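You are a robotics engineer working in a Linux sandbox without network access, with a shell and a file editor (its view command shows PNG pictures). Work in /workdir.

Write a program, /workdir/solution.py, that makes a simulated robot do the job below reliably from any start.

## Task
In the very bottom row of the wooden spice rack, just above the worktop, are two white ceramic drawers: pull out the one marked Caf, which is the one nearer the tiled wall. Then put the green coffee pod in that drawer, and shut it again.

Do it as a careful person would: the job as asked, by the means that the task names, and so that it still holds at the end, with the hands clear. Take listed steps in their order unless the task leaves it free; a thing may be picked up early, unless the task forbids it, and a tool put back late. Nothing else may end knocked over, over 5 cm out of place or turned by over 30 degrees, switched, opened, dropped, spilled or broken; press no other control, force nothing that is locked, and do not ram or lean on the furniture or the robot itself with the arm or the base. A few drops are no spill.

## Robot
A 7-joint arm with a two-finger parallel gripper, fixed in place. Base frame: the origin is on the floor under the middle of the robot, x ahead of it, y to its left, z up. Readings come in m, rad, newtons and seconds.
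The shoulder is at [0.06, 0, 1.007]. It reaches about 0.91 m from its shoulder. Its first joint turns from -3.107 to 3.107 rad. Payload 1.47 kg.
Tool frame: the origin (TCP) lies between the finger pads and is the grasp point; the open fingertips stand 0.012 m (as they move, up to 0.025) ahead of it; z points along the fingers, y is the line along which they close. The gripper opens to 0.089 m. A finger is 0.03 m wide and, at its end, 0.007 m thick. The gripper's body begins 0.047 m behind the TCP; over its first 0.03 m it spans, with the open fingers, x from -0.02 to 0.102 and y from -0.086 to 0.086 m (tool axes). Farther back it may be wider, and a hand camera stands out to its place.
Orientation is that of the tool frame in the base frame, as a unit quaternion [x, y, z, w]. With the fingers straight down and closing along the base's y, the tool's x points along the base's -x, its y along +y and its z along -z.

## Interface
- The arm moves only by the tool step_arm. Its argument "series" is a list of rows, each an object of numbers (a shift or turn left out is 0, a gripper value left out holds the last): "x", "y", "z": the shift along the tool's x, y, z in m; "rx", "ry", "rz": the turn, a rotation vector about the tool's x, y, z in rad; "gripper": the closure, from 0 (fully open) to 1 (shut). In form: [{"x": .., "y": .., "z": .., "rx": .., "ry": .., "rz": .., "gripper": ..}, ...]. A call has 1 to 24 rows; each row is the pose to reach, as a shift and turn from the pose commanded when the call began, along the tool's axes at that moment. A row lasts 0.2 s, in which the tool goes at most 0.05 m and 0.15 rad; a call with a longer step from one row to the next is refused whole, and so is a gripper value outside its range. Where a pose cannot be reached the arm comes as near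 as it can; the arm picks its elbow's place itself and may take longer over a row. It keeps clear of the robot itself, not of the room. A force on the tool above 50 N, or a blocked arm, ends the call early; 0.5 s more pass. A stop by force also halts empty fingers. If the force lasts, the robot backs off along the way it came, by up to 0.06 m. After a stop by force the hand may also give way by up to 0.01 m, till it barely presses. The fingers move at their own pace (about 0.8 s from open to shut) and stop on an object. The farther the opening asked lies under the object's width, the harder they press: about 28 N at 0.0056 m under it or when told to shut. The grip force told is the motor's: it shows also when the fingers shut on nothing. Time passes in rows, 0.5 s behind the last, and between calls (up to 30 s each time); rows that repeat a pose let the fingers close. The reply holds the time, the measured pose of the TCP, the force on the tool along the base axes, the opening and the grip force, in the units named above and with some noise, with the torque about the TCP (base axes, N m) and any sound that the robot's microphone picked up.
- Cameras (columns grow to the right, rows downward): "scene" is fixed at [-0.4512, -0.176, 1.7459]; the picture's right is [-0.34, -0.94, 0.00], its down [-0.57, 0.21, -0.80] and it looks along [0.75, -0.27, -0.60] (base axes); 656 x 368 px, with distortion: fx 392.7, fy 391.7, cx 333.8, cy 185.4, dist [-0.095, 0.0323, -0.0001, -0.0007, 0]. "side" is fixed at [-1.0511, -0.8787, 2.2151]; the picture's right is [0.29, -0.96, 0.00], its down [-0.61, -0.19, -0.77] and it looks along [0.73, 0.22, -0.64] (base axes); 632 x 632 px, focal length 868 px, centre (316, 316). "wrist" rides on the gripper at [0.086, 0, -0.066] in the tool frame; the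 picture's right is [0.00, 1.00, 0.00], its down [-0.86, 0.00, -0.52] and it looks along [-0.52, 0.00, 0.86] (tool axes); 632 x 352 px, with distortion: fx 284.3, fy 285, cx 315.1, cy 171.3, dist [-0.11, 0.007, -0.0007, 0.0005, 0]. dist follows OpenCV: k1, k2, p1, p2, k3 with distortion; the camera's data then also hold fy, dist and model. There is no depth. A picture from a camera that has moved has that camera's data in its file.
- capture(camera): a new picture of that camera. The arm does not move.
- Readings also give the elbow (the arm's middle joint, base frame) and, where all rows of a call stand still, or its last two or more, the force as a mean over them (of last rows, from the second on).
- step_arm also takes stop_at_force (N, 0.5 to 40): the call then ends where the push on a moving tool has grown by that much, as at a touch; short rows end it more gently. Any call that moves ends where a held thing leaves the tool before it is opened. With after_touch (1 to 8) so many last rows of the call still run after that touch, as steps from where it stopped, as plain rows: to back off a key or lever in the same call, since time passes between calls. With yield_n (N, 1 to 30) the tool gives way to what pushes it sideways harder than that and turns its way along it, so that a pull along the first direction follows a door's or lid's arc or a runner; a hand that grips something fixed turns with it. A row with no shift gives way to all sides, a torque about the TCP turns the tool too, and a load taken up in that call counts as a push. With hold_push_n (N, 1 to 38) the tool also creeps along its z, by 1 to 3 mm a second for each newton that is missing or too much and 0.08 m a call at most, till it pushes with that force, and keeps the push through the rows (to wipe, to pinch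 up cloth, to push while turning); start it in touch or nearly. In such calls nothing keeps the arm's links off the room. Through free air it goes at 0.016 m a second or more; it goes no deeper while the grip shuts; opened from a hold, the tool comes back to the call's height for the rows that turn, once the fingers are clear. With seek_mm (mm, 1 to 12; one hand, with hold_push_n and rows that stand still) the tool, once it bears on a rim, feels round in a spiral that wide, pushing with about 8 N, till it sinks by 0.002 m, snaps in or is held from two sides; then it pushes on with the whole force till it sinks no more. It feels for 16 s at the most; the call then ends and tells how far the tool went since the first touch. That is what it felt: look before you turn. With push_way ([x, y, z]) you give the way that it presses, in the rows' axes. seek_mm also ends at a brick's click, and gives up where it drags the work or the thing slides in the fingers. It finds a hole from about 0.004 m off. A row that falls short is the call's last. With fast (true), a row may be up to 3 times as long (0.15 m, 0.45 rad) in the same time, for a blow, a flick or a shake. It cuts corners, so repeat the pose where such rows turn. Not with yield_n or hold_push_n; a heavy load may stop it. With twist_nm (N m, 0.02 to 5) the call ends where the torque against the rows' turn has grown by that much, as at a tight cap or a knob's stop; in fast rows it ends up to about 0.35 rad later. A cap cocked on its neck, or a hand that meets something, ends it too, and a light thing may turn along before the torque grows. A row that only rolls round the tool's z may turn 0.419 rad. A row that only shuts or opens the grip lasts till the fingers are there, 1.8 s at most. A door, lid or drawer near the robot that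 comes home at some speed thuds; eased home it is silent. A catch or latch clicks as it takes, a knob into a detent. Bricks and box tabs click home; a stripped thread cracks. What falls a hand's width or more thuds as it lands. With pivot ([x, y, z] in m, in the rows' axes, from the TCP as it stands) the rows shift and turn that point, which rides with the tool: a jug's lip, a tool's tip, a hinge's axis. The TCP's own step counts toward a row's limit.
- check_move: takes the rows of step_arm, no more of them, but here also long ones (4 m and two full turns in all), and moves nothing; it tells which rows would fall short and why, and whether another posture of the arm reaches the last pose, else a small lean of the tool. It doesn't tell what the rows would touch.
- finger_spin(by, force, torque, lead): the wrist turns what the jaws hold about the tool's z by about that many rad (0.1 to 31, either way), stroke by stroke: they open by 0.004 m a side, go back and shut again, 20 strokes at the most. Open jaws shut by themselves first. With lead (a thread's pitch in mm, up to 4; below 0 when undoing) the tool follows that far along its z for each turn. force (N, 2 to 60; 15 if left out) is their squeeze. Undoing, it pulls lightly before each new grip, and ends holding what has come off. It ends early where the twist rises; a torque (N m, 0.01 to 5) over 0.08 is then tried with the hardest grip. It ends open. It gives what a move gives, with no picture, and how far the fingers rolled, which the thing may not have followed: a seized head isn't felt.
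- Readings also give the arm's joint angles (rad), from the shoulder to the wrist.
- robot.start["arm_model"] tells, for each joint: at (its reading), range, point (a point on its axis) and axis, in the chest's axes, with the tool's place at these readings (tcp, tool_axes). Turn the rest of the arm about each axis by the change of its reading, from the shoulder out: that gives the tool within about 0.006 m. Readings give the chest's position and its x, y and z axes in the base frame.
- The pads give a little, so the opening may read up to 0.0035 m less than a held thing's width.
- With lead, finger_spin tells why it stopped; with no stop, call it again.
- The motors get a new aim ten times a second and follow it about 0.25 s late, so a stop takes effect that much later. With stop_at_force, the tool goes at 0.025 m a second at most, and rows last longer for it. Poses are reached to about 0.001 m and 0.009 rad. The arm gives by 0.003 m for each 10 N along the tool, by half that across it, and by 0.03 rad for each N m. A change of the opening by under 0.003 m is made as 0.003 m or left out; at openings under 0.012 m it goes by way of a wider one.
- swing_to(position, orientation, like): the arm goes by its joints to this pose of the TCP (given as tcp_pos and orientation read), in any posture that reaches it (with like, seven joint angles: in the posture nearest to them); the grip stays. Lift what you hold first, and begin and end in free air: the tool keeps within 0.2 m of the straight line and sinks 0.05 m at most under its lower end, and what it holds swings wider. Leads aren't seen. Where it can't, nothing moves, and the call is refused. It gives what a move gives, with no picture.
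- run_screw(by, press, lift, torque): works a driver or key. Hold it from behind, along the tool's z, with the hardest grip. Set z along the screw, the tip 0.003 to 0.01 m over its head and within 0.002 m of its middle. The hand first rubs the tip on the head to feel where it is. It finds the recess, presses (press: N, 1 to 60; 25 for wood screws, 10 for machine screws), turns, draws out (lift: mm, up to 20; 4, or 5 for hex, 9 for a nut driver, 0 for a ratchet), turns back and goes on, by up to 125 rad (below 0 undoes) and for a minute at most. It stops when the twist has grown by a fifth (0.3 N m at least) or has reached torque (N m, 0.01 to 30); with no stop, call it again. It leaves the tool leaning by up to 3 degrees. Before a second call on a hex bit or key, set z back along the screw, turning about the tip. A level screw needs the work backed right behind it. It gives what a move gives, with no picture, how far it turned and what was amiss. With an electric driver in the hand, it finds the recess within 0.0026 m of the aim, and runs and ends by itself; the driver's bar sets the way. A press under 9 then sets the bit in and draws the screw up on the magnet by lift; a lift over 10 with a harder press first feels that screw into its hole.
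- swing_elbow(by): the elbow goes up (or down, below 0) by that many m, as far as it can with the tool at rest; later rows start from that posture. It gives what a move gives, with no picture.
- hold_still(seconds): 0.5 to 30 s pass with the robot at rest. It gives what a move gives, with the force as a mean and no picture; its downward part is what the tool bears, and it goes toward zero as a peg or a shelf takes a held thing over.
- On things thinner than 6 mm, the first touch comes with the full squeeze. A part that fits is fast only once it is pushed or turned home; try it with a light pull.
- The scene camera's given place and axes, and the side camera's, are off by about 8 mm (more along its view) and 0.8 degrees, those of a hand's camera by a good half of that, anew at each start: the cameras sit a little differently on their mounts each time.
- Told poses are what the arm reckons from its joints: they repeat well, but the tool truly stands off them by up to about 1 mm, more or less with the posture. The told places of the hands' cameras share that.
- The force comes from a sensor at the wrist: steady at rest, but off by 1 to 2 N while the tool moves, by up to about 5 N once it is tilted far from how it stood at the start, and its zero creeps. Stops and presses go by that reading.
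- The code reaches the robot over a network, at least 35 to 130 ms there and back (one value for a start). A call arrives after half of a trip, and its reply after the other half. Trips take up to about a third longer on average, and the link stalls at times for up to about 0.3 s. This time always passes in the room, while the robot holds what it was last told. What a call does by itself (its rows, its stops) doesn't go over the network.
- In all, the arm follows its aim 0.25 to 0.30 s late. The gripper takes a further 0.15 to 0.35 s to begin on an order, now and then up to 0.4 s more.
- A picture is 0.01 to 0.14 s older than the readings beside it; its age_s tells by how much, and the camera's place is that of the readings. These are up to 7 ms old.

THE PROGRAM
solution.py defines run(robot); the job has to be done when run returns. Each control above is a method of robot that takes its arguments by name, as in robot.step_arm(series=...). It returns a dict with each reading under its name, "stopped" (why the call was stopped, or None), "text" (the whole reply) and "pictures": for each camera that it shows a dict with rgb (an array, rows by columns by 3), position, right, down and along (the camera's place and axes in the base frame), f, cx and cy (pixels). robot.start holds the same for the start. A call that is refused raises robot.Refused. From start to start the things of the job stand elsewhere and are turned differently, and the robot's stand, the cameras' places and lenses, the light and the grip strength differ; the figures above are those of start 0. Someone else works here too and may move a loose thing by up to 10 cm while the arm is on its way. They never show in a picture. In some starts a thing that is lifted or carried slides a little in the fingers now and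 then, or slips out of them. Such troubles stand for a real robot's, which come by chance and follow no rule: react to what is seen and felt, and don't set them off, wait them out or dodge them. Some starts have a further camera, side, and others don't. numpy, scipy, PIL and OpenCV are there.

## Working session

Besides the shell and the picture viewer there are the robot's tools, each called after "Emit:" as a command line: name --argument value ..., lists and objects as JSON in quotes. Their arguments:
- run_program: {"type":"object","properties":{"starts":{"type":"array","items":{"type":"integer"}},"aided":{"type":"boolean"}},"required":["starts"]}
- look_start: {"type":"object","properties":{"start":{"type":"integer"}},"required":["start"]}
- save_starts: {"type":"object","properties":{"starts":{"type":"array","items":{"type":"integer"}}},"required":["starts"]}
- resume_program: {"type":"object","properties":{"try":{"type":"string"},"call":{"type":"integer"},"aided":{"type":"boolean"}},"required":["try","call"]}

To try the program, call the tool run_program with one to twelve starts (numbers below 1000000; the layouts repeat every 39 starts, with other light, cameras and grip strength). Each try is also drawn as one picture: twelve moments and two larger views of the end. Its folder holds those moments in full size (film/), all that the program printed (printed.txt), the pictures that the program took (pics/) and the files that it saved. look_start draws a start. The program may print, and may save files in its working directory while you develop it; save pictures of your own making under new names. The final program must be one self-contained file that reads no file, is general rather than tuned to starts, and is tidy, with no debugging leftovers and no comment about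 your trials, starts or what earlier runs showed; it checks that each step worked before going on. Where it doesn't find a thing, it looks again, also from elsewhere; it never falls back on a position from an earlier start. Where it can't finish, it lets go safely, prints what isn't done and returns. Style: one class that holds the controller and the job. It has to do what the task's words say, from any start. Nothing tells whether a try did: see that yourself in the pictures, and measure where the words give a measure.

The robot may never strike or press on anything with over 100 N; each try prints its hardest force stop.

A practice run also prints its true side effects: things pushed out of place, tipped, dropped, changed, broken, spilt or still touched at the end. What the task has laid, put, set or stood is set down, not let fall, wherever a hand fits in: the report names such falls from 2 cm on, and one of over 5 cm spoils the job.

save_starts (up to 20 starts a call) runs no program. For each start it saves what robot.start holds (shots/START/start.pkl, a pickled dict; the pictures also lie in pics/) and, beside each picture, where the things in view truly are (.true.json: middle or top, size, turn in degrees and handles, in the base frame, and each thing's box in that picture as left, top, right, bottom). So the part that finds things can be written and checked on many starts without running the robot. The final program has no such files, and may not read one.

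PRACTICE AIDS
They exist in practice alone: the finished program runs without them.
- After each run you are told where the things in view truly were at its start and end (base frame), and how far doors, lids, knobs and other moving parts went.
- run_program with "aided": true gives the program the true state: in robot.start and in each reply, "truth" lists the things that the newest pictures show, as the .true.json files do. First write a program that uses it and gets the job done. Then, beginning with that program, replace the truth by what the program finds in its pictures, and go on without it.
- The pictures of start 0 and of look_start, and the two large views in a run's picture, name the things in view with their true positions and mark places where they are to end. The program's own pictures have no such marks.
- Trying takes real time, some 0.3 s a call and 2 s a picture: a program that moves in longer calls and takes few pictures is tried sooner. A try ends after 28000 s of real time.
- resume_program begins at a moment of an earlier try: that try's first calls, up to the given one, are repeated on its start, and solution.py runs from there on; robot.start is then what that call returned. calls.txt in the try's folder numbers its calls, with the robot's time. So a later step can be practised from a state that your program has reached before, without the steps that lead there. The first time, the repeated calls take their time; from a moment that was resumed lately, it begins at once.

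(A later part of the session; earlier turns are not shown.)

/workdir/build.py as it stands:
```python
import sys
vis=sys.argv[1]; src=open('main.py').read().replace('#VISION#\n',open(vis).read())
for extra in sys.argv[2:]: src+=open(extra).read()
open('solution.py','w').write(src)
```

```bash
cd /workdir && python3 build.py vis_real.py && wc -l solution.py && awk 'length>100' solution.py | wc -l && python3 -c "import solution" && cat solution.py | sed -n 1,450p
```

```text
894 solution.py
0
"""Open the spice rack's Café drawer, put the green coffee pod in it and shut it.

The job is planned in the rack's frame, which the cameras find at each start: its origin
is on the floor under the knob of the shut Café drawer, x points into the rack, y away
from the tiled wall and z up. A pose is a pair (position, rotation matrix) in that frame.
"""
from itertools import combinations, product

import cv2
import numpy as np
from scipy.ndimage import map_coordinates
from scipy.optimize import least_squares
from scipy.spatial.transform import Rotation

UP = np.array([0.0, 0.0, 1.0])
STEPS = ("pulling out the drawer", "putting the pod in it", "shutting the drawer")

# The furniture's dimensions (m).
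WORKTOP_Z = 0.92
WORKTOP_AREA = ((-0.68, -0.115), (0.12, 0.42))     # in front of the bottles and crocks
DRAWER_AREA = ((-0.055, -0.07), (0.05, 0.07))       # the open drawer's floor
KNOB_Z = 1.066
FACE_X = 0.024
CAFE_FACE = (-0.075, 0.0765, 1.032, 1.1295)     # y from, y to, z from, z to
TEA_FACE = (0.0845, 0.235, 1.032, 1.1295)
DRAWER_FLOOR_Z = 1.035
DRAWER_TRAVEL = 0.085
HIGHEST_RELEASE_Z = 1.106                       # of the TCP, with the pod in the drawer
OPEN_PLACES = ((-0.28, 0.32, 1.27), (-0.28, 0.2, 1.22))     # with room to turn the hand over
SPARE_PLACES = ((-0.2, 0.2), (-0.16, 0.1), (-0.1, 0.22))    # to set the pod down
FIXTURES = (
    ((-2.0, -0.3, 0.0), (0.14, 0.43, WORKTOP_Z)),   # worktop and its cupboards
    ((0.135, -0.3, 0.0), (0.9, 0.47, 2.4)),         # oven tower with its handles
    ((0.02, -0.095, 1.02), (0.14, 0.252, 2.4)),     # spice rack
    ((-0.01, 0.149, 1.055), (0.02, 0.169, 1.075)),  # the other bottom drawer's knob
    ((-0.01, -0.06, 1.38), (0.02, 0.22, 2.4)),      # the upper drawers' knobs
    ((-2.0, -0.6, 0.0), (0.14, -0.27, 2.4)),        # tiled wall
    ((-2.0, -0.3, 1.24), (0.14, -0.085, 2.4)),      # wall shelf
    ((-2.0, -0.3, 0.9), (-0.16, -0.12, 1.3)),       # bottles along the wall
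    ((-2.0, -0.3, 0.9), (-0.33, -0.055, 1.07)),     # crocks along the wall
    ((-2.0, -0.3, 0.9), (-0.45, -0.005, 1.07)),
)
RACK_PATTERN = (    # patches that are white (weight above 0) or wooden (below), by two corners
    (2, (FACE_X, -0.064, 1.043), (FACE_X, 0.064, 1.12)),    # bottom drawers
    (2, (FACE_X, 0.095, 1.043), (FACE_X, 0.223, 1.12)),
    (2, (FACE_X, -0.06, 1.39), (FACE_X, 0.22, 1.46)),       # upper drawers
    (1, (FACE_X, -0.06, 1.51), (FACE_X, 0.22, 1.58)),
    (1, (-0.15, 0.46, WORKTOP_Z), (0.1, 0.52, WORKTOP_Z)),  # floor, seen past the worktop
    (-1, (0.021, -0.08, 1.025), (0.021, 0.24, 1.025)),      # the rack's boards and sides
    (-1, (0.021, -0.08, 1.139), (0.021, 0.24, 1.139)),
    (-1, (0.021, -0.086, 1.03), (0.021, -0.086, 1.22)),
    (-1, (0.021, 0.244, 1.03), (0.021, 0.244, 1.22)),
    (-1, (0.1, -0.03, 1.25), (0.1, 0.19, 1.28)),            # its back, over the jars
    (-1, (0.135, 0.3, 1.0), (0.135, 0.33, 1.4)),            # side of the oven tower
    (-2, (-0.15, -0.05, WORKTOP_Z), (0.08, 0.25, WORKTOP_Z)),
)

# The pod and the robot (m).
POD_HEIGHT = 0.024
POD_GAPS = (0.02, 0.046)        # openings at which the fingers can be holding the pod
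KNOB_GAPS = (0.006, 0.022)
FULL_GAP = 0.089
PICK_GAP = 0.06
UPRIGHT_TILTS = (-20, -10, 0, 10, 20)       # degrees; from such grasps the pod goes in the drawer
ALL_TILTS = (*UPRIGHT_TILTS, 30, 40, 50, 60, 68)    # the flat ones reach under the rack
FINGER_REACH = 0.0245           # from the TCP to the tips of nearly shut fingers
FINGER_HALF_WIDTH = 0.015
WRIST_BACK = 0.2468             # from the TCP back to the sixth joint ...
WRIST_ASIDE = 0.076             # ... which lies this far off the tool's axis
ARM_LENGTH = 0.644              # usable distance from the shoulder to the sixth joint
ROBOT_BODY = (                  # upright cylinders in the base frame: x, y, radius, z from, z to
    (0.06, 0.0, 0.07, 0.0, 1.07),       # the arm's foot
    (-0.09, 0.195, 0.04, 0.0, 1.5),     # the mast
    (-0.11, 0.2, 0.1, 1.46, 1.6),       # the mast's head
)
MOUNT_ERROR = (0.003, 0.003, 0.006, 0.006, 0.006, 0.006)    # of the wrist camera: m and rad

# What counts as seen.
CELL = 0.002                    # size of a cell in the maps that are made from pictures (m)
RACK_LIKENESS = {"scene": 0.7, "side": 0.7, "wrist": 0.78}      # correlation with its pattern
OUTLINE_SHARE = 0.6             # share of the drawers' outlines that has to lie on edges
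POD_CONTRAST = 0.065            # how much greener than its surround the pod is at least


class CoffeePodJob:
    """The arm's controller, the camera work and the job."""

    def __init__(self, robot):
        self.robot = robot
        self.state = start = robot.start
        model = start["arm_model"]
        chest, chest_axes = np.array(start["chest position"]), np.array(start["chest axes"]).T
        self.joint_zero = np.array(model["at"])
        self.joint_range = np.array(model["range"])
        self.joint_points = np.array(model["point"]) @ chest_axes.T + chest
        self.joint_axes = np.array([self.unit(chest_axes @ a) for a in model["axis"]])
        self.tool_zero = (chest_axes @ model["tcp"] + chest, Rotation.from_matrix(
            chest_axes @ np.array(model["tool_axes"]).T).as_matrix())
        self.rack = np.zeros(3)     # the rack frame's x, y and yaw in the base frame
        self.mount = np.zeros(6)    # shift and turn of the wrist camera from its told place
        self.surveyed = False       # whether the rack has been measured from near
        self.aim = None             # the pose last commanded, unless the arm was stopped
        self.travel = 0.0           # how far the drawer stands open
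        self.clutter = np.zeros((0, 2))
        self.holding = False
        self.done = 0               # how many of the job's steps are done

    # ---------------------------------------------------------------- geometry

    @staticmethod
    def unit(vector):
        return np.asarray(vector, float) / np.linalg.norm(vector)

    @staticmethod
    def turn(rotation_vector):
        return cv2.Rodrigues(np.asarray(rotation_vector, float))[0]

    @staticmethod
    def turn_vector(matrix):
        return Rotation.from_matrix(matrix).as_rotvec()

    @staticmethod
    def heading(degrees):
        return np.array([np.cos(np.radians(degrees)), np.sin(np.radians(degrees)), 0.0])

    def facing(self, fingers, camera_side):
        """The tool's rotation with the fingers and the wrist camera in these directions."""
        z = self.unit(fingers)
        x = self.unit(camera_side - z * np.dot(camera_side, z))
        return np.column_stack([x, np.cross(z, x), z])

    def leaning(self, to_wall, to_rack):
        """Fingers down, but pointing by these degrees to the tiled wall and to the rack."""
        slopes = np.tan(np.radians([to_rack, -to_wall]))
        return self.facing([*slopes, -1.0], self.heading(180))

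    def rack_frame(self, rack=None):
        x, y, yaw = self.rack if rack is None else rack
        return np.array([x, y, 0.0]), self.turn(UP * yaw)

    def blend(self, first, second, part):
        rotation = first[1] @ self.turn(self.turn_vector(first[1].T @ second[1]) * part)
        return first[0] + (second[0] - first[0]) * part, rotation

    def pose(self):
        origin, axes = self.rack_frame()
        return ((self.state["tcp_pos"] - origin) @ axes,
                axes.T @ Rotation.from_quat(self.state["orientation"]).as_matrix())

    def joints(self):
        return np.array(self.state["joint angles"])

    def gap(self):
        return self.state["finger_gap"]

    # -------------------------------------------------------------- kinematics

    def forward(self, joints):
        """The tool's pose, and a point and the axis of each joint."""
        origin, axes = self.rack_frame()
        rotation, shift = axes.T, -origin @ axes
        points, directions = [], []
        for point, axis, angle in zip(self.joint_points, self.joint_axes, joints - self.joint_zero):
            points.append(rotation @ point + shift)
            directions.append(rotation @ axis)
            rotation = rotation @ self.turn(axis * angle)
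            shift = points[-1] - rotation @ point
        pose = rotation @ self.tool_zero[0] + shift, rotation @ self.tool_zero[1]
        return pose, np.array(points), np.array(directions)

    def inverse(self, pose, joints, elbow_steps=0):
        """Joints for a pose by least motion, as the arm does it, or None if out of reach.

        During the first elbow_steps the third joint, which leans the elbow aside, is kept.
        """
        (low, high), lean = self.joint_range.T, joints[2]
        for step in range(elbow_steps + 25):
            (position, rotation), points, axes = self.forward(joints)
            error = np.r_[pose[0] - position, 0.3 * self.turn_vector(pose[1] @ rotation.T)]
            if step >= elbow_steps and np.linalg.norm(error) < 2e-4:
                return joints
            jacobian = np.vstack([np.cross(axes, position - points).T, 0.3 * axes.T])
            inverse = jacobian.T @ np.linalg.inv(jacobian @ jacobian.T + 1e-4 * np.eye(6))
            change = inverse @ error
            if step < elbow_steps:
                change += 0.6 * (lean - joints[2]) * (np.eye(7) - inverse @ jacobian)[2]
            joints = np.clip(joints + change / max(1.0, np.abs(change).max() / 0.3),
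                             low + 0.08, high - 0.08)
        return None

    def within_reach(self, pose, spare=0.0):
        shoulder = self.forward(self.joint_zero)[1][1]
        axis = pose[1][:, 2]
        way = shoulder - pose[0] + WRIST_BACK * axis
        along = way @ axis
        aside = np.linalg.norm(way - along * axis) - WRIST_ASIDE
        return np.hypot(along, aside) <= ARM_LENGTH - spare

    def posture(self, path):
        """Elbow-up joints for path's first pose from which the links stay clear along it."""
        origin, axes = self.rack_frame()
        position, rotation = path[0]
        way = origin + axes @ (position - WRIST_BACK * rotation[:, 2]) - self.joint_points[1]
        wrists = ((0.0, 1.0, 1.5), (2.0, 0.9, -0.8), (0.0, 1.0, -1.5), (2.0, 0.9, -2.3))
        seeds = [np.array([np.arctan2(way[1], way[0]), 0.2, lean, 1.5, *wrist])
                 for lean, wrist in product((0.0, 0.6, -0.6), wrists)]
        if np.linalg.norm(self.turn_vector(self.pose()[1].T @ rotation)) < 0.1:
            seeds.insert(0, self.joints())
        for seed in seeds:
            first = self.inverse(path[0], seed, elbow_steps=25)
            if (first is not None and first[5] > 0.25 and self.body_clearance(first).min() > 0.005
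                    and self.can_follow(first, path)):
                return first
        return None

    def can_follow(self, joints, path):
        for first, second in zip(path, path[1:]):
            for part in (0.25, 0.5, 0.75, 1.0):
                joints = self.inverse(self.blend(first, second, part), joints)
                if joints is None or self.clearance(*self.arm_balls(joints)) < 0.0:
                    return False
        return True

    # --------------------------------------------------------------- clearance

    def hand_balls(self, pose, gap):
        """Centres and radii of balls that fill out the hand."""
        half = gap / 2
        tip = FINGER_REACH - 0.055 + np.sqrt(0.055 ** 2 - (half - 0.009) ** 2)
        side = [(x, half + 0.0035, tip - 0.004, 0.004) for x in (-0.011, 0.011)]
        side += [(x, half + 0.007, tip - back, 0.008) for x in (-0.008, 0.008)
                 for back in (0.018, 0.038)]
        side += [(0, half + 0.025, tip - 0.057, 0.009), (0, half + 0.042, tip - 0.072, 0.009),
                 (0, 0.03, -0.068, 0.025), (0, 0.024, -0.1, 0.03), (0, 0.015, -0.13, 0.037)]
        balls = np.array(side + [(x, -y, z, r) for x, y, z, r in side] + [
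            (0, 0, -0.165, 0.042), (0, 0, -0.205, 0.044), (0, 0, -0.25, 0.05),
            (0.06, 0, -0.1, 0.012), (0.09, 0, -0.075, 0.023), (-0.04, 0, -0.102, 0.024)])
        return pose[0] + balls[:, :3] @ pose[1].T, balls[:, 3]

    def arm_balls(self, joints):
        """Centres and radii of balls that fill out the arm from the elbow to the wrist."""
        _, points, axes = self.forward(joints)
        elbow, wrist = points[3], points[5]
        bend = wrist - axes[4] * ((wrist - elbow) @ axes[4])
        housing = [elbow + axes[3] * offset for offset in (0.05, -0.025, -0.1)]
        return np.array([*housing, *np.linspace(bend, wrist, 6)]), np.array([0.07] * 8 + [0.065])

    def clearance(self, centres, radii, travel=None):
        """The least distance from these balls to the furniture and the drawer."""
        travel = self.travel if travel is None else travel
        low_y, high_y, low_z, high_z = CAFE_FACE
        boxes = np.array(FIXTURES + (
            ((FACE_X - travel, low_y, low_z), (0.1, high_y, high_z)),
            ((-0.009 - travel, -0.009, KNOB_Z - 0.009), (0.1, 0.009, KNOB_Z + 0.009))))
        outside = np.maximum(boxes[:, 0] - centres[:, None], centres[:, None] - boxes[:, 1])
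        depth = np.minimum(outside.max(axis=2), 0)
        return (np.linalg.norm(np.maximum(outside, 0), axis=2) + depth - radii[:, None]).min()

    def body_clearance(self, joints):
        """The least distances of the hand and the arm to the room and to the robot's body."""
        hand = self.hand_balls(self.forward(joints)[0], self.gap())
        centres, radii = map(np.concatenate, zip(hand, self.arm_balls(joints)))
        over_loose_things = (hand[0][:, 2] - hand[1]).min() - WORKTOP_Z - POD_HEIGHT
        origin, axes = self.rack_frame()
        x, y, z = (origin + centres @ axes.T).T[..., None]
        post_x, post_y, radius, bottom, top = np.transpose(ROBOT_BODY)
        to_posts = np.hypot(np.maximum(np.hypot(x - post_x, y - post_y) - radius, 0),
                            np.clip(z, bottom, top) - z) - radii[:, None]
        return np.array([min(self.clearance(centres, radii), over_loose_things), to_posts.min()])

    @staticmethod
    def subdivide(postures, step):
        return np.vstack([postures[0]] + [np.linspace(a, b, int(np.abs(b - a).max() / step) + 2)[1:]
                                          for a, b in zip(postures, postures[1:])])

    def route_is_clear(self, postures):
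        """Whether a swing through the postures keeps its berth, or near its ends their room."""
        samples = self.subdivide(postures, 0.04)
        gone = np.r_[0.0, np.cumsum(np.abs(np.diff(samples, axis=0)).max(axis=1))][:, None]
        room = np.array([self.body_clearance(joints) for joints in samples])
        near_ends = np.minimum(room[0] + 0.03 * gone, room[-1] + 0.03 * (gone[-1] - gone))
        berth = (0.03 if self.surveyed else 0.08, 0.005)
        return np.all(room >= np.minimum(berth, near_ends - 0.003))

    # ------------------------------------------------------------------ motion

    def glide(self, *path, step=0.02, touch=None):
        """Go in straight lines through the poses; False if the arm was stopped on the way.

        With touch, the move ends at a contact of that many newtons.
        """
        poses = [self.aim or self.pose()]
        for goal in path:
            first = poses[-1]
            angle = np.linalg.norm(self.turn_vector(first[1].T @ goal[1]))
            count = int(max(np.linalg.norm(goal[0] - first[0]) / step, angle / (5 * step))) + 1
            poses += [self.blend(first, goal, (i + 1) / count) for i in range(count)]
        options = {} if touch is None else {"stop_at_force": touch}
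        for begin in range(0, len(poses) - 1, 24):
            (position, rotation), *chunk = poses[begin:begin + 25]
            rows = [dict(zip(("x", "y", "z", "rx", "ry", "rz"), np.r_[
                (p - position) @ rotation, self.turn_vector(rotation.T @ r)].tolist()))
                for p, r in chunk]
            self.state = self.robot.step_arm(series=rows, **options)
            self.aim = None if self.state["stopped"] else chunk[-1]
            if self.aim is None or np.linalg.norm(self.pose()[0] - self.aim[0]) > 0.005:
                return False
        return True

    def grip(self, gap):
        closure = float(np.clip(1.0 - gap / FULL_GAP, 0.0, 1.0))
        self.state = self.robot.step_arm(series=[{"gripper": closure}])
        if self.state["stopped"]:
            self.aim = None

    def rest_pose(self):
        return np.array([-0.24, 0.2, 1.2]), self.leaning(20, 0)

    def detours(self, start, goal):
        """Lists of postures to go by: first through open places, then scattered at random."""
        def moved_out(joints):
            position, rotation = self.forward(joints)[0]
            return [self.inverse((place, rotation), joints)
                    for place in (position + (-0.05, 0.07, 0.05), *np.array(OPEN_PLACES))]

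        def free(joints):
            return joints is not None and self.body_clearance(joints).min() > 0.005

        turned = [np.r_[goal[0], start[1:]], np.r_[goal[0], start[1:6], goal[6]]]
        vias = list(filter(free, moved_out(start) + turned + moved_out(goal)[::-1]))
        for count in range(5):
            yield from combinations(vias, count)
        random, (low, high) = np.random.default_rng(0), self.joint_range.T
        for count in np.repeat((1, 2, 3), 300):
            shares = np.sort(random.uniform(size=(count, 7)), axis=0)
            vias = np.clip(start + shares * (goal - start) + random.normal(0.0, 0.25, (count, 7)),
                           low + 0.1, high - 0.1)
            if all(map(free, vias)):
                yield vias

    def swing_route(self, goal):
        """Postures, at most 1 rad apart, by which the arm gets to goal untouched, or None."""
        start = self.joints()
        for vias in self.detours(start, goal):
            if self.route_is_clear([start, *vias, goal]):
                return self.subdivide([start, *vias, goal], 1.0)
        return None

    def swing_leg(self, first, second):
        """One short swing; where the robot refuses it, the tool takes the same way by rows."""
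        origin, axes = self.rack_frame()
        position, rotation = self.forward(second)[0]
        try:
            self.state = self.robot.swing_to(
                position=(origin + axes @ position).tolist(),
                orientation=Rotation.from_matrix(axes @ rotation).as_quat().tolist(),
                like=second.tolist())
        except self.robot.Refused:
            return self.glide(*[self.forward(q)[0] for q in np.linspace(first, second, 5)[1:]])
        self.aim = None if self.state["stopped"] else (position, rotation)
        return self.aim is not None

    def swing(self, *path):
        """Go by the joints to path's first pose, in a posture that can follow the rest."""
        goal = self.posture(path)
        for _ in range(4):
            route = None if goal is None else self.swing_route(goal)
            if route is None:
                return False
            for leg, (first, second) in enumerate(zip(route, route[1:]), 1):
                if not self.swing_leg(first, second):
                    return False
                strayed = np.abs(self.joints() - second).max() > 0.4
                if strayed:
                    break       # the robot chose another posture, so the rest is planned anew
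            if leg == len(route) - 1 and (not strayed or self.can_follow(self.joints(), path)):
                return True
        return False

    # ---------------------------------------------------------------- pictures

    def hidden(self, picture):
        """Where the robot's own hand or arm fills the picture."""
        mask = np.zeros(picture["rgb"].shape[:2], np.uint8)
        origin, axes = self.rack_frame()
        for centres, radii in (self.hand_balls(self.pose(), self.gap()),
                               self.arm_balls(self.joints())):
            depths = (origin + centres @ axes.T - picture["position"]) @ picture["along"]
            for pixel, radius, depth in zip(self.project(picture, centres), radii, depths):
                if depth > radius + 0.02 and tuple(pixel) != (-1, -1):
                    size = int(picture["f"] * (radius + 0.005) / depth) + 5
                    cv2.circle(mask, tuple(pixel.astype(int).tolist()), size, 1, -1)
        return mask > 0

    def prepare(self, picture, camera):
        """The picture with its colour measures, which are NaN where the robot hides things."""
        picture = dict(picture, on_wrist=camera == "wrist")
        colours = cv2.GaussianBlur(picture["rgb"].astype(np.float32), (0, 0), 0.8)
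        colours[self.hidden(picture)] = np.nan
        red, green, blue = np.log(colours + 6.0).transpose(2, 0, 1)
        return dict(picture, blue=colours[..., 2], pale=np.clip(blue - red, -1.2, 0.0),
                    green=green - 0.55 * red - 0.45 * blue)

    def look(self, camera="wrist"):
        self.state = self.robot.hold_still(seconds=0.5)
        return self.prepare(self.robot.capture(camera=camera)["pictures"][camera], camera)

    def project_base(self, picture, points, mount=None):
        """Columns and rows at which points of the base frame show; -1 for those behind."""
        axes = np.array([picture["right"], picture["down"], picture["along"]])
        local = (points - picture["position"]) @ axes.T
        if picture["on_wrist"]:
            mount = self.mount if mount is None else mount
            local = (local - mount[:3]) @ self.turn(mount[3:])
        depth = np.maximum(local[..., 2], 1e-3)
        x, y = local[..., 0] / depth, local[..., 1] / depth
        k1, k2, p1, p2, k3 = picture.get("dist", (0.0,) * 5)
        r2 = x * x + y * y
        scale = 1 + r2 * (k1 + r2 * (k2 + r2 * k3)) + 2 * (p1 * y + p2 * x)
        column = picture["f"] * (x * scale + p2 * r2) + picture["cx"]
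        row = picture.get("fy", picture["f"]) * (y * scale + p1 * r2) + picture["cy"]
        return np.where((r2 < 2.5)[..., None], np.stack([column, row], axis=-1), -1.0)

    def project(self, picture, points, rack=None, mount=None):
        origin, axes = self.rack_frame(rack)
        return self.project_base(picture, origin + points @ axes.T, mount)

    @staticmethod
    def sample(image, pixels):
        """The image's values at these columns and rows; NaN outside it."""
        return map_coordinates(image, (pixels[..., 1], pixels[..., 0]), order=1, cval=np.nan)

    # ---------------------------------------------------------- seeing the rack

    def match_rack(self, picture, places, yaws, least_seen):
        """The best likeness to the rack's pattern of white and wood, and its x, y and yaw."""
        points, signs, weights = [], [], []
        for sign, first, second in RACK_PATTERN:
            counts = np.ceil(np.abs(np.subtract(second, first)) / 0.065).astype(int) + 1
            grid = np.meshgrid(*map(np.linspace, first, second, counts))
            points += list(np.reshape(grid, (3, -1)).T)
            signs += [np.sign(sign)] * counts.prod()
            weights += [abs(sign) / counts.prod()] * counts.prod()
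        points, signs, weights = np.array(points), np.array(signs), np.array(weights)
        origins = np.column_stack([places, np.zeros(len(places))])
        knobs = self.project_base(picture, origins + KNOB_Z * UP)
        origins = origins[np.isfinite(self.sample(picture["pale"], knobs))]
        best = 0.0, self.rack
        for yaw in yaws:
            axes = self.turn(UP * yaw)
```

```bash
cd /workdir && sleep 2 && sed -n 450,900p solution.py
```

```text
            axes = self.turn(UP * yaw)
            faced = origins[(origins - picture["position"]) @ axes[:, 0] > 0.08]
            if not len(faced):
                continue
            pixels = self.project_base(picture, faced[:, None] + points @ axes.T)
            values = self.sample(picture["pale"], pixels)
            seen = np.isfinite(values) * weights
            total = seen.sum(axis=1, keepdims=True) + 1e-9
            values, model = (v - (v * seen).sum(axis=1, keepdims=True) / total
                             for v in (np.nan_to_num(values), signs))
            scores = (seen * values * model).sum(axis=1) / np.sqrt(
                (seen * (values ** 2 + 0.003)).sum(axis=1) * (seen * model ** 2).sum(axis=1) + 1e-9)
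            scores *= np.minimum(1.0, total[:, 0] / (least_seen * weights.sum()))
            if scores.max() > best[0]:
                best = scores.max(), np.r_[faced[scores.argmax(), :2], yaw]
        return best

    @staticmethod
    def lattice(centre, span, step):
        offsets = np.arange(-span, span + step / 2, step)
        return np.stack(np.meshgrid(offsets, offsets), axis=-1).reshape(-1, 2) + centre

    def match_rack_near(self, picture, rack, span, least_seen):
        yaws = rack[2] + np.radians(np.arange(-15, 15.1, 1.5))
        return self.match_rack(picture, self.lattice(rack[:2], span, 0.005), yaws, least_seen)

    def find_rack(self):
        """Place the rack roughly, by whichever camera shows it."""
        places = self.lattice(self.joint_points[1, :2], 1.1, 0.02)
        yaws = np.radians(np.arange(0, 360, 7.5))
        cameras = [name for name in RACK_LIKENESS if name in self.state["pictures"]]
        roll = -np.copysign(1.2, self.joints()[6])
        for _ in range(4):
            for camera in cameras:
                picture = self.look(camera)
                rack = self.match_rack(picture, places, yaws, 0.6)[1]
                likeness, rack = self.match_rack_near(picture, rack, 0.04, 0.6)
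                elsewhere = places[np.linalg.norm(places - rack[:2], axis=1) > 0.2]
                rival = self.match_rack(picture, elsewhere, yaws, 0.6)[0]
                if likeness > max(RACK_LIKENESS[camera], rival + 0.1):
                    self.move_frame(rack)
                    return
            position, rotation = self.pose()
            inward = 0.015 * self.unit((self.joint_points[1] - position) * (1, 1, 0))
            self.glide((position + inward + 0.03 * UP, rotation @ self.turn(UP * roll)), touch=5)
        raise RuntimeError("the spice rack was not found")

    @staticmethod
    def outline(face, travel=0.0):
        """Points on a drawer face's edges, with the directions along the edges and outward."""
        low_y, high_y, low_z, high_z = face
        corners = np.array([(FACE_X - travel, y, z) for y, z in (
            (low_y, low_z), (high_y, low_z), (high_y, high_z), (low_y, high_z), (low_y, low_z))])
        points = np.vstack([np.linspace(a, b, 16)[2:-2] for a, b in zip(corners, corners[1:])])
        along = np.repeat(np.sign(np.diff(corners, axis=0)), 12, axis=0)
        return points, along, np.cross(along, (1.0, 0.0, 0.0))

    def edge_profiles(self, picture, outline, offsets):
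        """How sharply white ends at these offsets (px) outward from each outline point."""
        points, along, outward = outline
        pixels = self.project(picture, points)
        tangents = self.project(picture, points + 0.001 * along) - pixels
        normals = tangents[:, ::-1] * (1, -1)
        normals *= np.sum(normals * (self.project(picture, points + 0.001 * outward) - pixels),
                          axis=1, keepdims=True)
        normals /= np.linalg.norm(normals, axis=1, keepdims=True) + 1e-12
        inner, outer = (self.sample(picture["blue"], pixels[:, None] + normals[:, None]
                                    * (offsets + side)[:, None]) for side in (-1.0, 1.0))
        return inner - outer, pixels, normals

    def fit_rack(self, pictures):
        """Fit the rack's place and the wrist camera's mount to the bottom drawers' outlines.

        Gives the share of the visible outline that lies on edges.
        """
        outline = [np.vstack(pair) for pair in zip(self.outline(CAFE_FACE), self.outline(TEA_FACE))]

        def misfits(values, edges):
            return np.concatenate([
                np.sum((self.project(picture, points, values[:3], values[3:]) - found) * normals, 1)
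                for picture, points, found, normals in edges])

        def costs(values, edges):
            misfit = misfits(values, edges)
            return np.r_[0.4 * misfit / (1 + misfit ** 2) ** 0.25, values[3:] / MOUNT_ERROR]

        for reach in (12, 6, 3, 3):
            offsets, edges, visible = np.arange(-reach, reach + 0.1, 0.25), [], 0
            for picture in pictures:
                steps, pixels, normals = self.edge_profiles(picture, outline, offsets)
                seen = np.isfinite(steps).all(axis=1)
                clear = seen & (steps.max(axis=1) > 0.04 * np.nanpercentile(picture["blue"], 90))
                found = pixels + normals * offsets[steps.argmax(axis=1), None]
                visible += seen.sum()
                edges.append((picture, outline[0][clear], found[clear], normals[clear]))
            fit = least_squares(costs, np.r_[self.rack, self.mount], args=(edges,), x_scale=0.01)
            self.move_frame(fit.x[:3])
            self.mount = fit.x[3:]
        return np.sum(np.abs(misfits(fit.x, edges)) < 1.5) / max(visible, 40)

    def move_frame(self, rack):
        """Take a new estimate of the rack's place, keeping the commanded pose where it is."""
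        if self.aim is not None:
            (old_origin, old_axes), (origin, axes) = self.rack_frame(), self.rack_frame(rack)
            self.aim = ((old_origin + old_axes @ self.aim[0] - origin) @ axes,
                        axes.T @ old_axes @ self.aim[1])
        self.rack = np.array(rack)

    def survey_rack(self):
        """Measure the rack from afar, then from near, with the hand turned differently."""
        for view in ((np.array([-0.17, 0.11, 1.21]), self.leaning(35, 30)),
                     (np.array([-0.18, 0.15, 1.17]), self.facing(self.heading(-20), UP)),
                     (np.array([-0.22, 0.17, 1.22]), self.leaning(25, 35))):
            if self.swing(view):
                pictures = [self.look()]
                likeness, rack = self.match_rack_near(pictures[0], self.rack, 0.1, 0.3)
                if likeness > RACK_LIKENESS["wrist"]:
                    self.move_frame(rack)
                    if self.fit_rack(pictures) > OUTLINE_SHARE:
                        break
        else:
            raise RuntimeError("the bottom drawers were not recognised from near")
        self.surveyed = True
        for view in (self.knob_pose(0.0, 0.1), self.worktop_views()[0]):
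            if self.swing(view):
                pictures.append(self.look())
                share = self.fit_rack(pictures)
        if len(pictures) < 2 or share < OUTLINE_SHARE:
            raise RuntimeError("the bottom drawers could not be measured")

    def drawer_travel(self, picture):
        """The travel at which the Café drawer's outline lies on the picture's edges, or None."""
        travels, sharpness = np.arange(-0.01, DRAWER_TRAVEL + 0.01, 0.0005), []
        for travel in travels:
            outline = self.outline(CAFE_FACE, travel)
            steps = self.edge_profiles(picture, outline, np.array([-1.0, 0.0, 1.0]))[0].mean(axis=1)
            steps = steps[np.isfinite(steps)]
            sharpness.append(np.sum(np.sign(steps) * np.abs(steps) ** 0.5) / max(len(steps), 20))
        best = travels[np.argmax(sharpness)]
        rivals = np.array(sharpness)[np.abs(travels - best) > 0.01]
        return best if max(sharpness) > 1.5 * rivals.max() else None

    def measure_travel(self):
        """Read how far the drawer stands open from in front of it, drawing back if need be."""
        for back in (0.06, 0.09, 0.12):
            self.glide(self.knob_pose(self.travel, back))
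            travel = self.drawer_travel(self.look())
            if travel is not None:
                self.travel = float(np.clip(travel, 0.0, DRAWER_TRAVEL))
                return
        raise RuntimeError("the drawer's front is not to be seen")

    # ----------------------------------------------------------- seeing the pod

    def plan_view(self, picture, measure, area, height):
        """A map of a colour measure on a level plane, NaN at grazing sight, and the cells' x, y."""
        (low_x, low_y), (high_x, high_y) = area
        cells = np.stack(np.meshgrid(np.arange(low_x, high_x, CELL), np.arange(low_y, high_y, CELL),
                                     [height]), axis=-1)[:, :, 0]
        origin, axes = self.rack_frame()
        sight = (picture["position"] - origin) @ axes - cells
        steep = sight[..., 2] > 0.25 * np.linalg.norm(sight, axis=2)
        values = self.sample(picture[measure], self.project(picture, cells))
        return np.where(steep, values, np.nan), cells[..., :2]

    @staticmethod
    def ring_mean(image, inner, outer):
        """Means of a map over rings of these radii; NaN where most of a ring is unseen."""
        span = np.arange(-int(outer / CELL), int(outer / CELL) + 1) * CELL
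        radius = np.hypot(span[:, None], span)
        ring = ((radius >= inner) & (radius <= outer)).astype(np.float32)
        total, seen = (cv2.filter2D(layer.astype(np.float32), -1, ring / ring.sum(),
                                    borderType=cv2.BORDER_CONSTANT)
                       for layer in (np.nan_to_num(image), np.isfinite(image)))
        return np.where(seen > 0.3, total / np.maximum(seen, 0.3), np.nan)

    def spot_pod(self, picture, area=WORKTOP_AREA, floor=WORKTOP_Z):
        """The x and y of a green spot of the pod's size on that floor, or None."""
        wider = np.add(area, [[-0.05], [0.05]])
        green, cells = self.plan_view(picture, "green", wider, floor + 0.011)
        if np.isnan(green).all():
            return None
        green = np.maximum(green, np.nanmedian(green))      # red stains count as plain surround
        disc, ring = self.ring_mean(green, 0.0, 0.016), self.ring_mean(green, 0.03, 0.045)
        inside = np.all((cells >= area[0]) & (cells <= area[1]), axis=2) & np.isfinite(green)
        scores = np.nan_to_num(disc - ring) * inside
        best = np.unravel_index(scores.argmax(), scores.shape)
        if scores[best] < POD_CONTRAST:
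            return None
        near = np.linalg.norm(cells - cells[best], axis=2) < 0.035
        spot = near & (self.ring_mean(green, 0.0, 0.003) > ring[best] + 0.4 * scores[best])
        if spot.sum() < 40:
            return None
        moments = cv2.moments(cv2.convexHull((cells[spot] * 1000).astype(np.float32)))
        return np.array([moments["m10"], moments["m01"]]) / moments["m00"] / 1000

    def spot_pod_near(self, place, span):
        return self.spot_pod(self.look(), np.clip([place - span, place + span], *WORKTOP_AREA))

    def spot_clutter(self, picture, pod):
        """The x and y of the cells that small pale things cover on the worktop."""
        pale, cells = self.plan_view(picture, "pale", WORKTOP_AREA, WORKTOP_Z + 0.01)
        disc = cv2.getStructuringElement(cv2.MORPH_ELLIPSE, (25, 25))
        standing_out = cv2.morphologyEx(np.nan_to_num(pale, nan=-1.2), cv2.MORPH_TOPHAT, disc)
        covered = (standing_out > 0.3) & (np.linalg.norm(cells - pod, axis=2) > 0.028)
        return cells[::2, ::2][covered[::2, ::2]]

    def worktop_views(self):
        """Poses that show the worktop: from above, then slantwise under the rack."""
        above = self.facing(0.58 * self.heading(270) - UP, self.heading(270))
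        places = ((-0.26, 0.2, 1.25), (-0.38, 0.32, 1.2), (-0.18, 0.3, 1.2), (-0.42, 0.12, 1.2))
        return [(np.array(place), above) for place in places] + [
            (np.array([-0.2, 0.14, 1.03]), self.facing(self.heading(-25) - 0.1 * UP, UP))]

    def find_pod(self):
        """The pod's x and y on the worktop, or None. Notes what else lies there."""
        self.grip(FULL_GAP)
        for view in self.worktop_views():
            if self.swing(view):
                picture = self.look()
                pod = self.spot_pod(picture)
                if pod is not None:
                    self.clutter = self.spot_clutter(picture, pod)
                    return pod
        return None

    def pod_in_drawer(self):
        rotation = self.facing(self.leaning(38, 18)[:, 2], self.heading(270))
        return (self.swing((np.array([-0.07, 0.07, 1.19]), rotation))
                and self.spot_pod(self.look(), DRAWER_AREA, DRAWER_FLOOR_Z) is not None)


    # -------------------------------------------------------------- the drawer

    def knob_pose(self, travel, back=0.0):
        """The grip on the knob: level, fingers over and under it, slanted to be in reach."""
        fingers = self.heading(-30)
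        knob = np.array([-travel, 0.0, KNOB_Z])
        return knob - (0.012 + back) * fingers, self.facing(fingers, self.heading(-120))

    def slide_drawer(self, goal):
        """Take the knob and ease the drawer against its stop at that travel."""
        self.grip(FULL_GAP)
        if not self.swing(self.knob_pose(self.travel, 0.06), self.knob_pose(self.travel),
                          self.knob_pose(goal), self.knob_pose(goal, 0.06)):
            raise RuntimeError("the arm finds no way to the drawer's knob")
        self.measure_travel()
        for _ in range(4):
            self.grip(0.04)
            self.glide(self.knob_pose(self.travel, 0.03))
            self.glide(self.knob_pose(self.travel), step=0.005, touch=6)
            self.grip(0.0)
            if KNOB_GAPS[0] < self.gap() < KNOB_GAPS[1]:
                way, start = (1 if goal > 0 else -1), self.pose()[0]
                if abs(goal - self.travel) < 0.016 or self.glide(
                        self.knob_pose(goal - 0.015 * way), step=0.005, touch=10):
                    self.glide(self.knob_pose(goal + 0.01 * way), step=0.0006, touch=6)
                self.travel = np.clip(self.travel + start[0] - self.pose()[0][0], 0, DRAWER_TRAVEL)
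            self.grip(0.04)
            self.glide(self.knob_pose(self.travel, 0.06))
            self.grip(FULL_GAP)
            self.measure_travel()
            if abs(self.travel - goal) < 0.004:
                self.travel = goal
                return
        raise RuntimeError("the drawer does not slide to its stop")

    # ----------------------------------------------------------------- the pod

    def grasp_path(self, pod, yaw, tilt):
        """The poses over and at the pod, with the fingers closing level."""
        sin, cos = np.sin(np.radians(tilt)), np.cos(np.radians(tilt))
        rotation = self.facing(sin * self.heading(yaw) - cos * UP, self.heading(yaw))
        height = WORKTOP_Z + 0.006 + FINGER_HALF_WIDTH * abs(sin)
        tips = np.r_[pod, height] + 0.01 * sin * self.heading(yaw)
        position = tips - FINGER_REACH * rotation[:, 2]
        return (position - 0.08 * rotation[:, 2], rotation), (position, rotation)

    def plan_grasp(self, pod, travel, tilts=UPRIGHT_TILTS):
        """The most upright grasp that is clear of the furniture and of loose things."""
        choices = []
        for tilt in tilts:
            for yaw in range(0, 360, 15):
                path = self.grasp_path(pod, yaw, tilt)
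                if not self.within_reach(path[0], 0.006):
                    continue
                balls = [self.hand_balls(self.blend(*path, part), PICK_GAP) for part in (0, 0.5, 1)]
                centres, radii = (np.concatenate(column) for column in zip(*balls))
                aloft = centres[:, 2] > WORKTOP_Z + 0.035
                room = self.clearance(centres[aloft], radii[aloft], travel)
                if room < 0.008:
                    continue
                cost = abs(tilt) / 10 + abs(yaw - 200) / 180 + max(0.0, 0.025 - room) * 100
                near = np.linalg.norm(self.clutter[:, None] - centres[~aloft, :2], axis=2)
                cost += min(4.0, np.sum(np.maximum(0.0, 1 - near.min(axis=1) / 0.018)))
                choices.append((cost, yaw, tilt))
        for _, yaw, tilt in sorted(choices)[:30]:
            if self.posture(self.grasp_path(pod, yaw, tilt)) is not None:
                return yaw, tilt
        return None

    def holds_pod(self):
        if self.holding and self.state["stopped"]:
            self.state = self.robot.hold_still(seconds=0.5)     # emptied fingers need time to shut
        self.holding = self.holding and POD_GAPS[0] < self.gap() < POD_GAPS[1]
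        return self.holding

    def pick(self, pod, tilts):
        """Take the pod, following it if it has moved. Gives the grasp's angles, or None."""
        self.grip(PICK_GAP)
        for _ in range(6):
            grasp = self.plan_grasp(pod, self.travel, tilts)
            if grasp is None or not self.swing(*self.grasp_path(pod, *grasp)):
                return None
            expected, pod = pod, self.spot_pod_near(pod, 0.12)
            if pod is None:
                return None
            if np.linalg.norm(pod - expected) < 0.006:
                break
        else:
            return None
        over, at = self.grasp_path(pod, *grasp)
        self.glide(over, self.blend(over, at, 0.55))
        if self.glide(at, step=0.005, touch=5):
            seen = self.spot_pod_near(pod, 0.03)
            if seen is not None and np.linalg.norm(seen - pod) < 0.012:
                self.grip(0.0)
                self.holding = True
        if not self.holds_pod():
            self.grip(PICK_GAP)
        self.glide(over, step=0.012)
        return grasp if self.holds_pod() else None

    def release(self):
        self.grip(self.gap() + 0.01)
        self.holding = False

    def set_aside(self, grasp):
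        """Set a held pod down on the open worktop, or else on whatever is under the hand."""
        for place in SPARE_PLACES:
            over, at = self.grasp_path(place, *grasp)
            if not self.holds_pod() or (self.can_follow(self.joints(), [self.pose(), over, at])
                                        and self.swing(over, at)):
                break
        if self.holds_pod():
            position, rotation = self.pose()
            self.glide((np.r_[position[:2], at[0][2] - 0.004], rotation), step=0.004, touch=3)
            self.release()
            self.glide((position, rotation))

    def drawer_path(self):
        """Poses from over the open drawer down to its floor, as upright as reach allows.

        The hand only fits in with its knuckles along the drawer's width, and the pod at the
        far end leaves room for it to lean back over the near wall.
        """
        def pose_at(position):
            for tilt in range(25, 60):
                pose = np.array(position), self.leaning(tilt, 20) @ self.turn(UP * np.radians(10))
                if self.within_reach(pose):
                    break
            return pose, tilt

        tilt = pose_at((-0.006, -0.026, 1.085))[1]
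        end_z = np.interp(tilt, (25, 35, 42), (1.076, 1.088, 1.102))
        end = (-0.0045 - 0.364 * (end_z - 1.08), np.interp(tilt, (25, 35), (-0.024, -0.028)), end_z)
        return [pose_at(position)[0] for position in (
            (-0.045, 0.05, 1.2), (-0.035, 0.0, 1.182), (-0.028, -0.018, 1.162),
            (-0.022, -0.024, 1.135), (-0.0155, -0.026, 1.11), end)]

    def put_in_drawer(self):
        """Lower the held pod into the open drawer; True if it left the fingers there."""
        path = self.drawer_path()
        if self.swing(*path) and self.holds_pod():
            self.glide(*path[1:], step=0.005, touch=4)
            height = self.pose()[0][2]
            if self.holds_pod() and height < HIGHEST_RELEASE_Z:
                self.release()
            self.glide(*[pose for pose in path[:0:-1] if pose[0][2] > height + 0.008], path[0],
                       step=0.008, touch=15)
        return not self.holds_pod() and np.linalg.norm(self.pose()[0] - path[0][0]) < 0.05

    # ----------------------------------------------------------------- the job

    def open_drawer(self):
        """Pull the drawer out, first moving the pod if the drawer would cover it."""
        for _ in range(6):
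            pod = self.find_pod()
            if pod is None:
                raise RuntimeError("the pod was not found")
            if self.plan_grasp(pod, DRAWER_TRAVEL) is not None:
                self.slide_drawer(DRAWER_TRAVEL)
                return pod
            if self.travel > 0.0:
                self.slide_drawer(0.0)
            grasp = self.pick(pod, ALL_TILTS)
            if grasp:
                self.set_aside(grasp)
        raise RuntimeError("the pod lies where the hand cannot take it")

    def stow_pod(self, pod):
        """Get the pod into the open drawer, fetching it again if it is moved or slips.

        In a drawer too dark to show it, a pod that was let go there counts as in
        once none is to be had from the worktop.
        """
        placed = False
        for _ in range(8):
            grasp = self.pick(pod, UPRIGHT_TILTS)
            if grasp:
                placed = self.put_in_drawer()
                if self.holds_pod():
                    self.set_aside(grasp)
                elif self.pod_in_drawer():
                    return
            pod = self.find_pod() if grasp or not placed else None
            if pod is None and placed:
                return
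            if pod is None:
                raise RuntimeError("the pod was lost")
            if self.plan_grasp(pod, DRAWER_TRAVEL) is None:
                pod = self.open_drawer()
        raise RuntimeError("the pod could not be brought to the drawer")

    def run(self):
        try:
            self.find_rack()
            self.survey_rack()
            pod = self.open_drawer()
            self.done = 1
            self.stow_pod(pod)
            self.done = 2
            self.slide_drawer(0.0)
            self.done = 3
        except (RuntimeError, self.robot.Refused) as trouble:
            print(f"Stopped because {trouble}. Not done: {', '.join(STEPS[self.done:])}.")
            self.set_aside((180, 0))
        if not self.holding:
            self.grip(FULL_GAP)
        if self.surveyed:
            self.swing(self.rest_pose())


def run(robot):
    CoffeePodJob(robot).run()
```

```bash
cd /workdir && cat build.py && tail -c 300 vis_real.py | cat -A | tail -5 && grep -n -B3 -A3 'VISION' main.py
```

```text
import sys
vis=sys.argv[1]; src=open('main.py').read().replace('#VISION#\n',open(vis).read())
for extra in sys.argv[2:]: src+=open(extra).read()
open('solution.py','w').write(src)
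    def pod_in_drawer(self):$
        rotation = self.facing(self.leaning(38, 18)[:, 2], self.heading(270))$
        return (self.swing((np.array([-0.07, 0.07, 1.19]), rotation))$
                and self.spot_pod(self.look(), DRAWER_AREA, DRAWER_FLOOR_Z) is not None)$
$
377-                return True
378-        return False
379-
380:#VISION#
381-
382-    # -------------------------------------------------------------- the drawer
383-
```

```bash
cd /workdir && python3 - <<'E'
s=open('vis_real.py').read().rstrip('\n')+'\n'
open('vis_real.py','w').write(s)
E
python3 build.py vis_real.py && wc -l solution.py && python3 -c "import solution" && grep -n -B3 -A2 -e '-- the drawer' solution.py && cp solution.py final_candidate_1.py && md5sum solution.py
```

```text
893 solution.py
678-        return (self.swing((np.array([-0.07, 0.07, 1.19]), rotation))
679-                and self.spot_pod(self.look(), DRAWER_AREA, DRAWER_FLOOR_Z) is not None)
680-
681:    # -------------------------------------------------------------- the drawer
682-
683-    def knob_pose(self, travel, back=0.0):
a83806173db0a956bfa2e236c63cd260  solution.py
```

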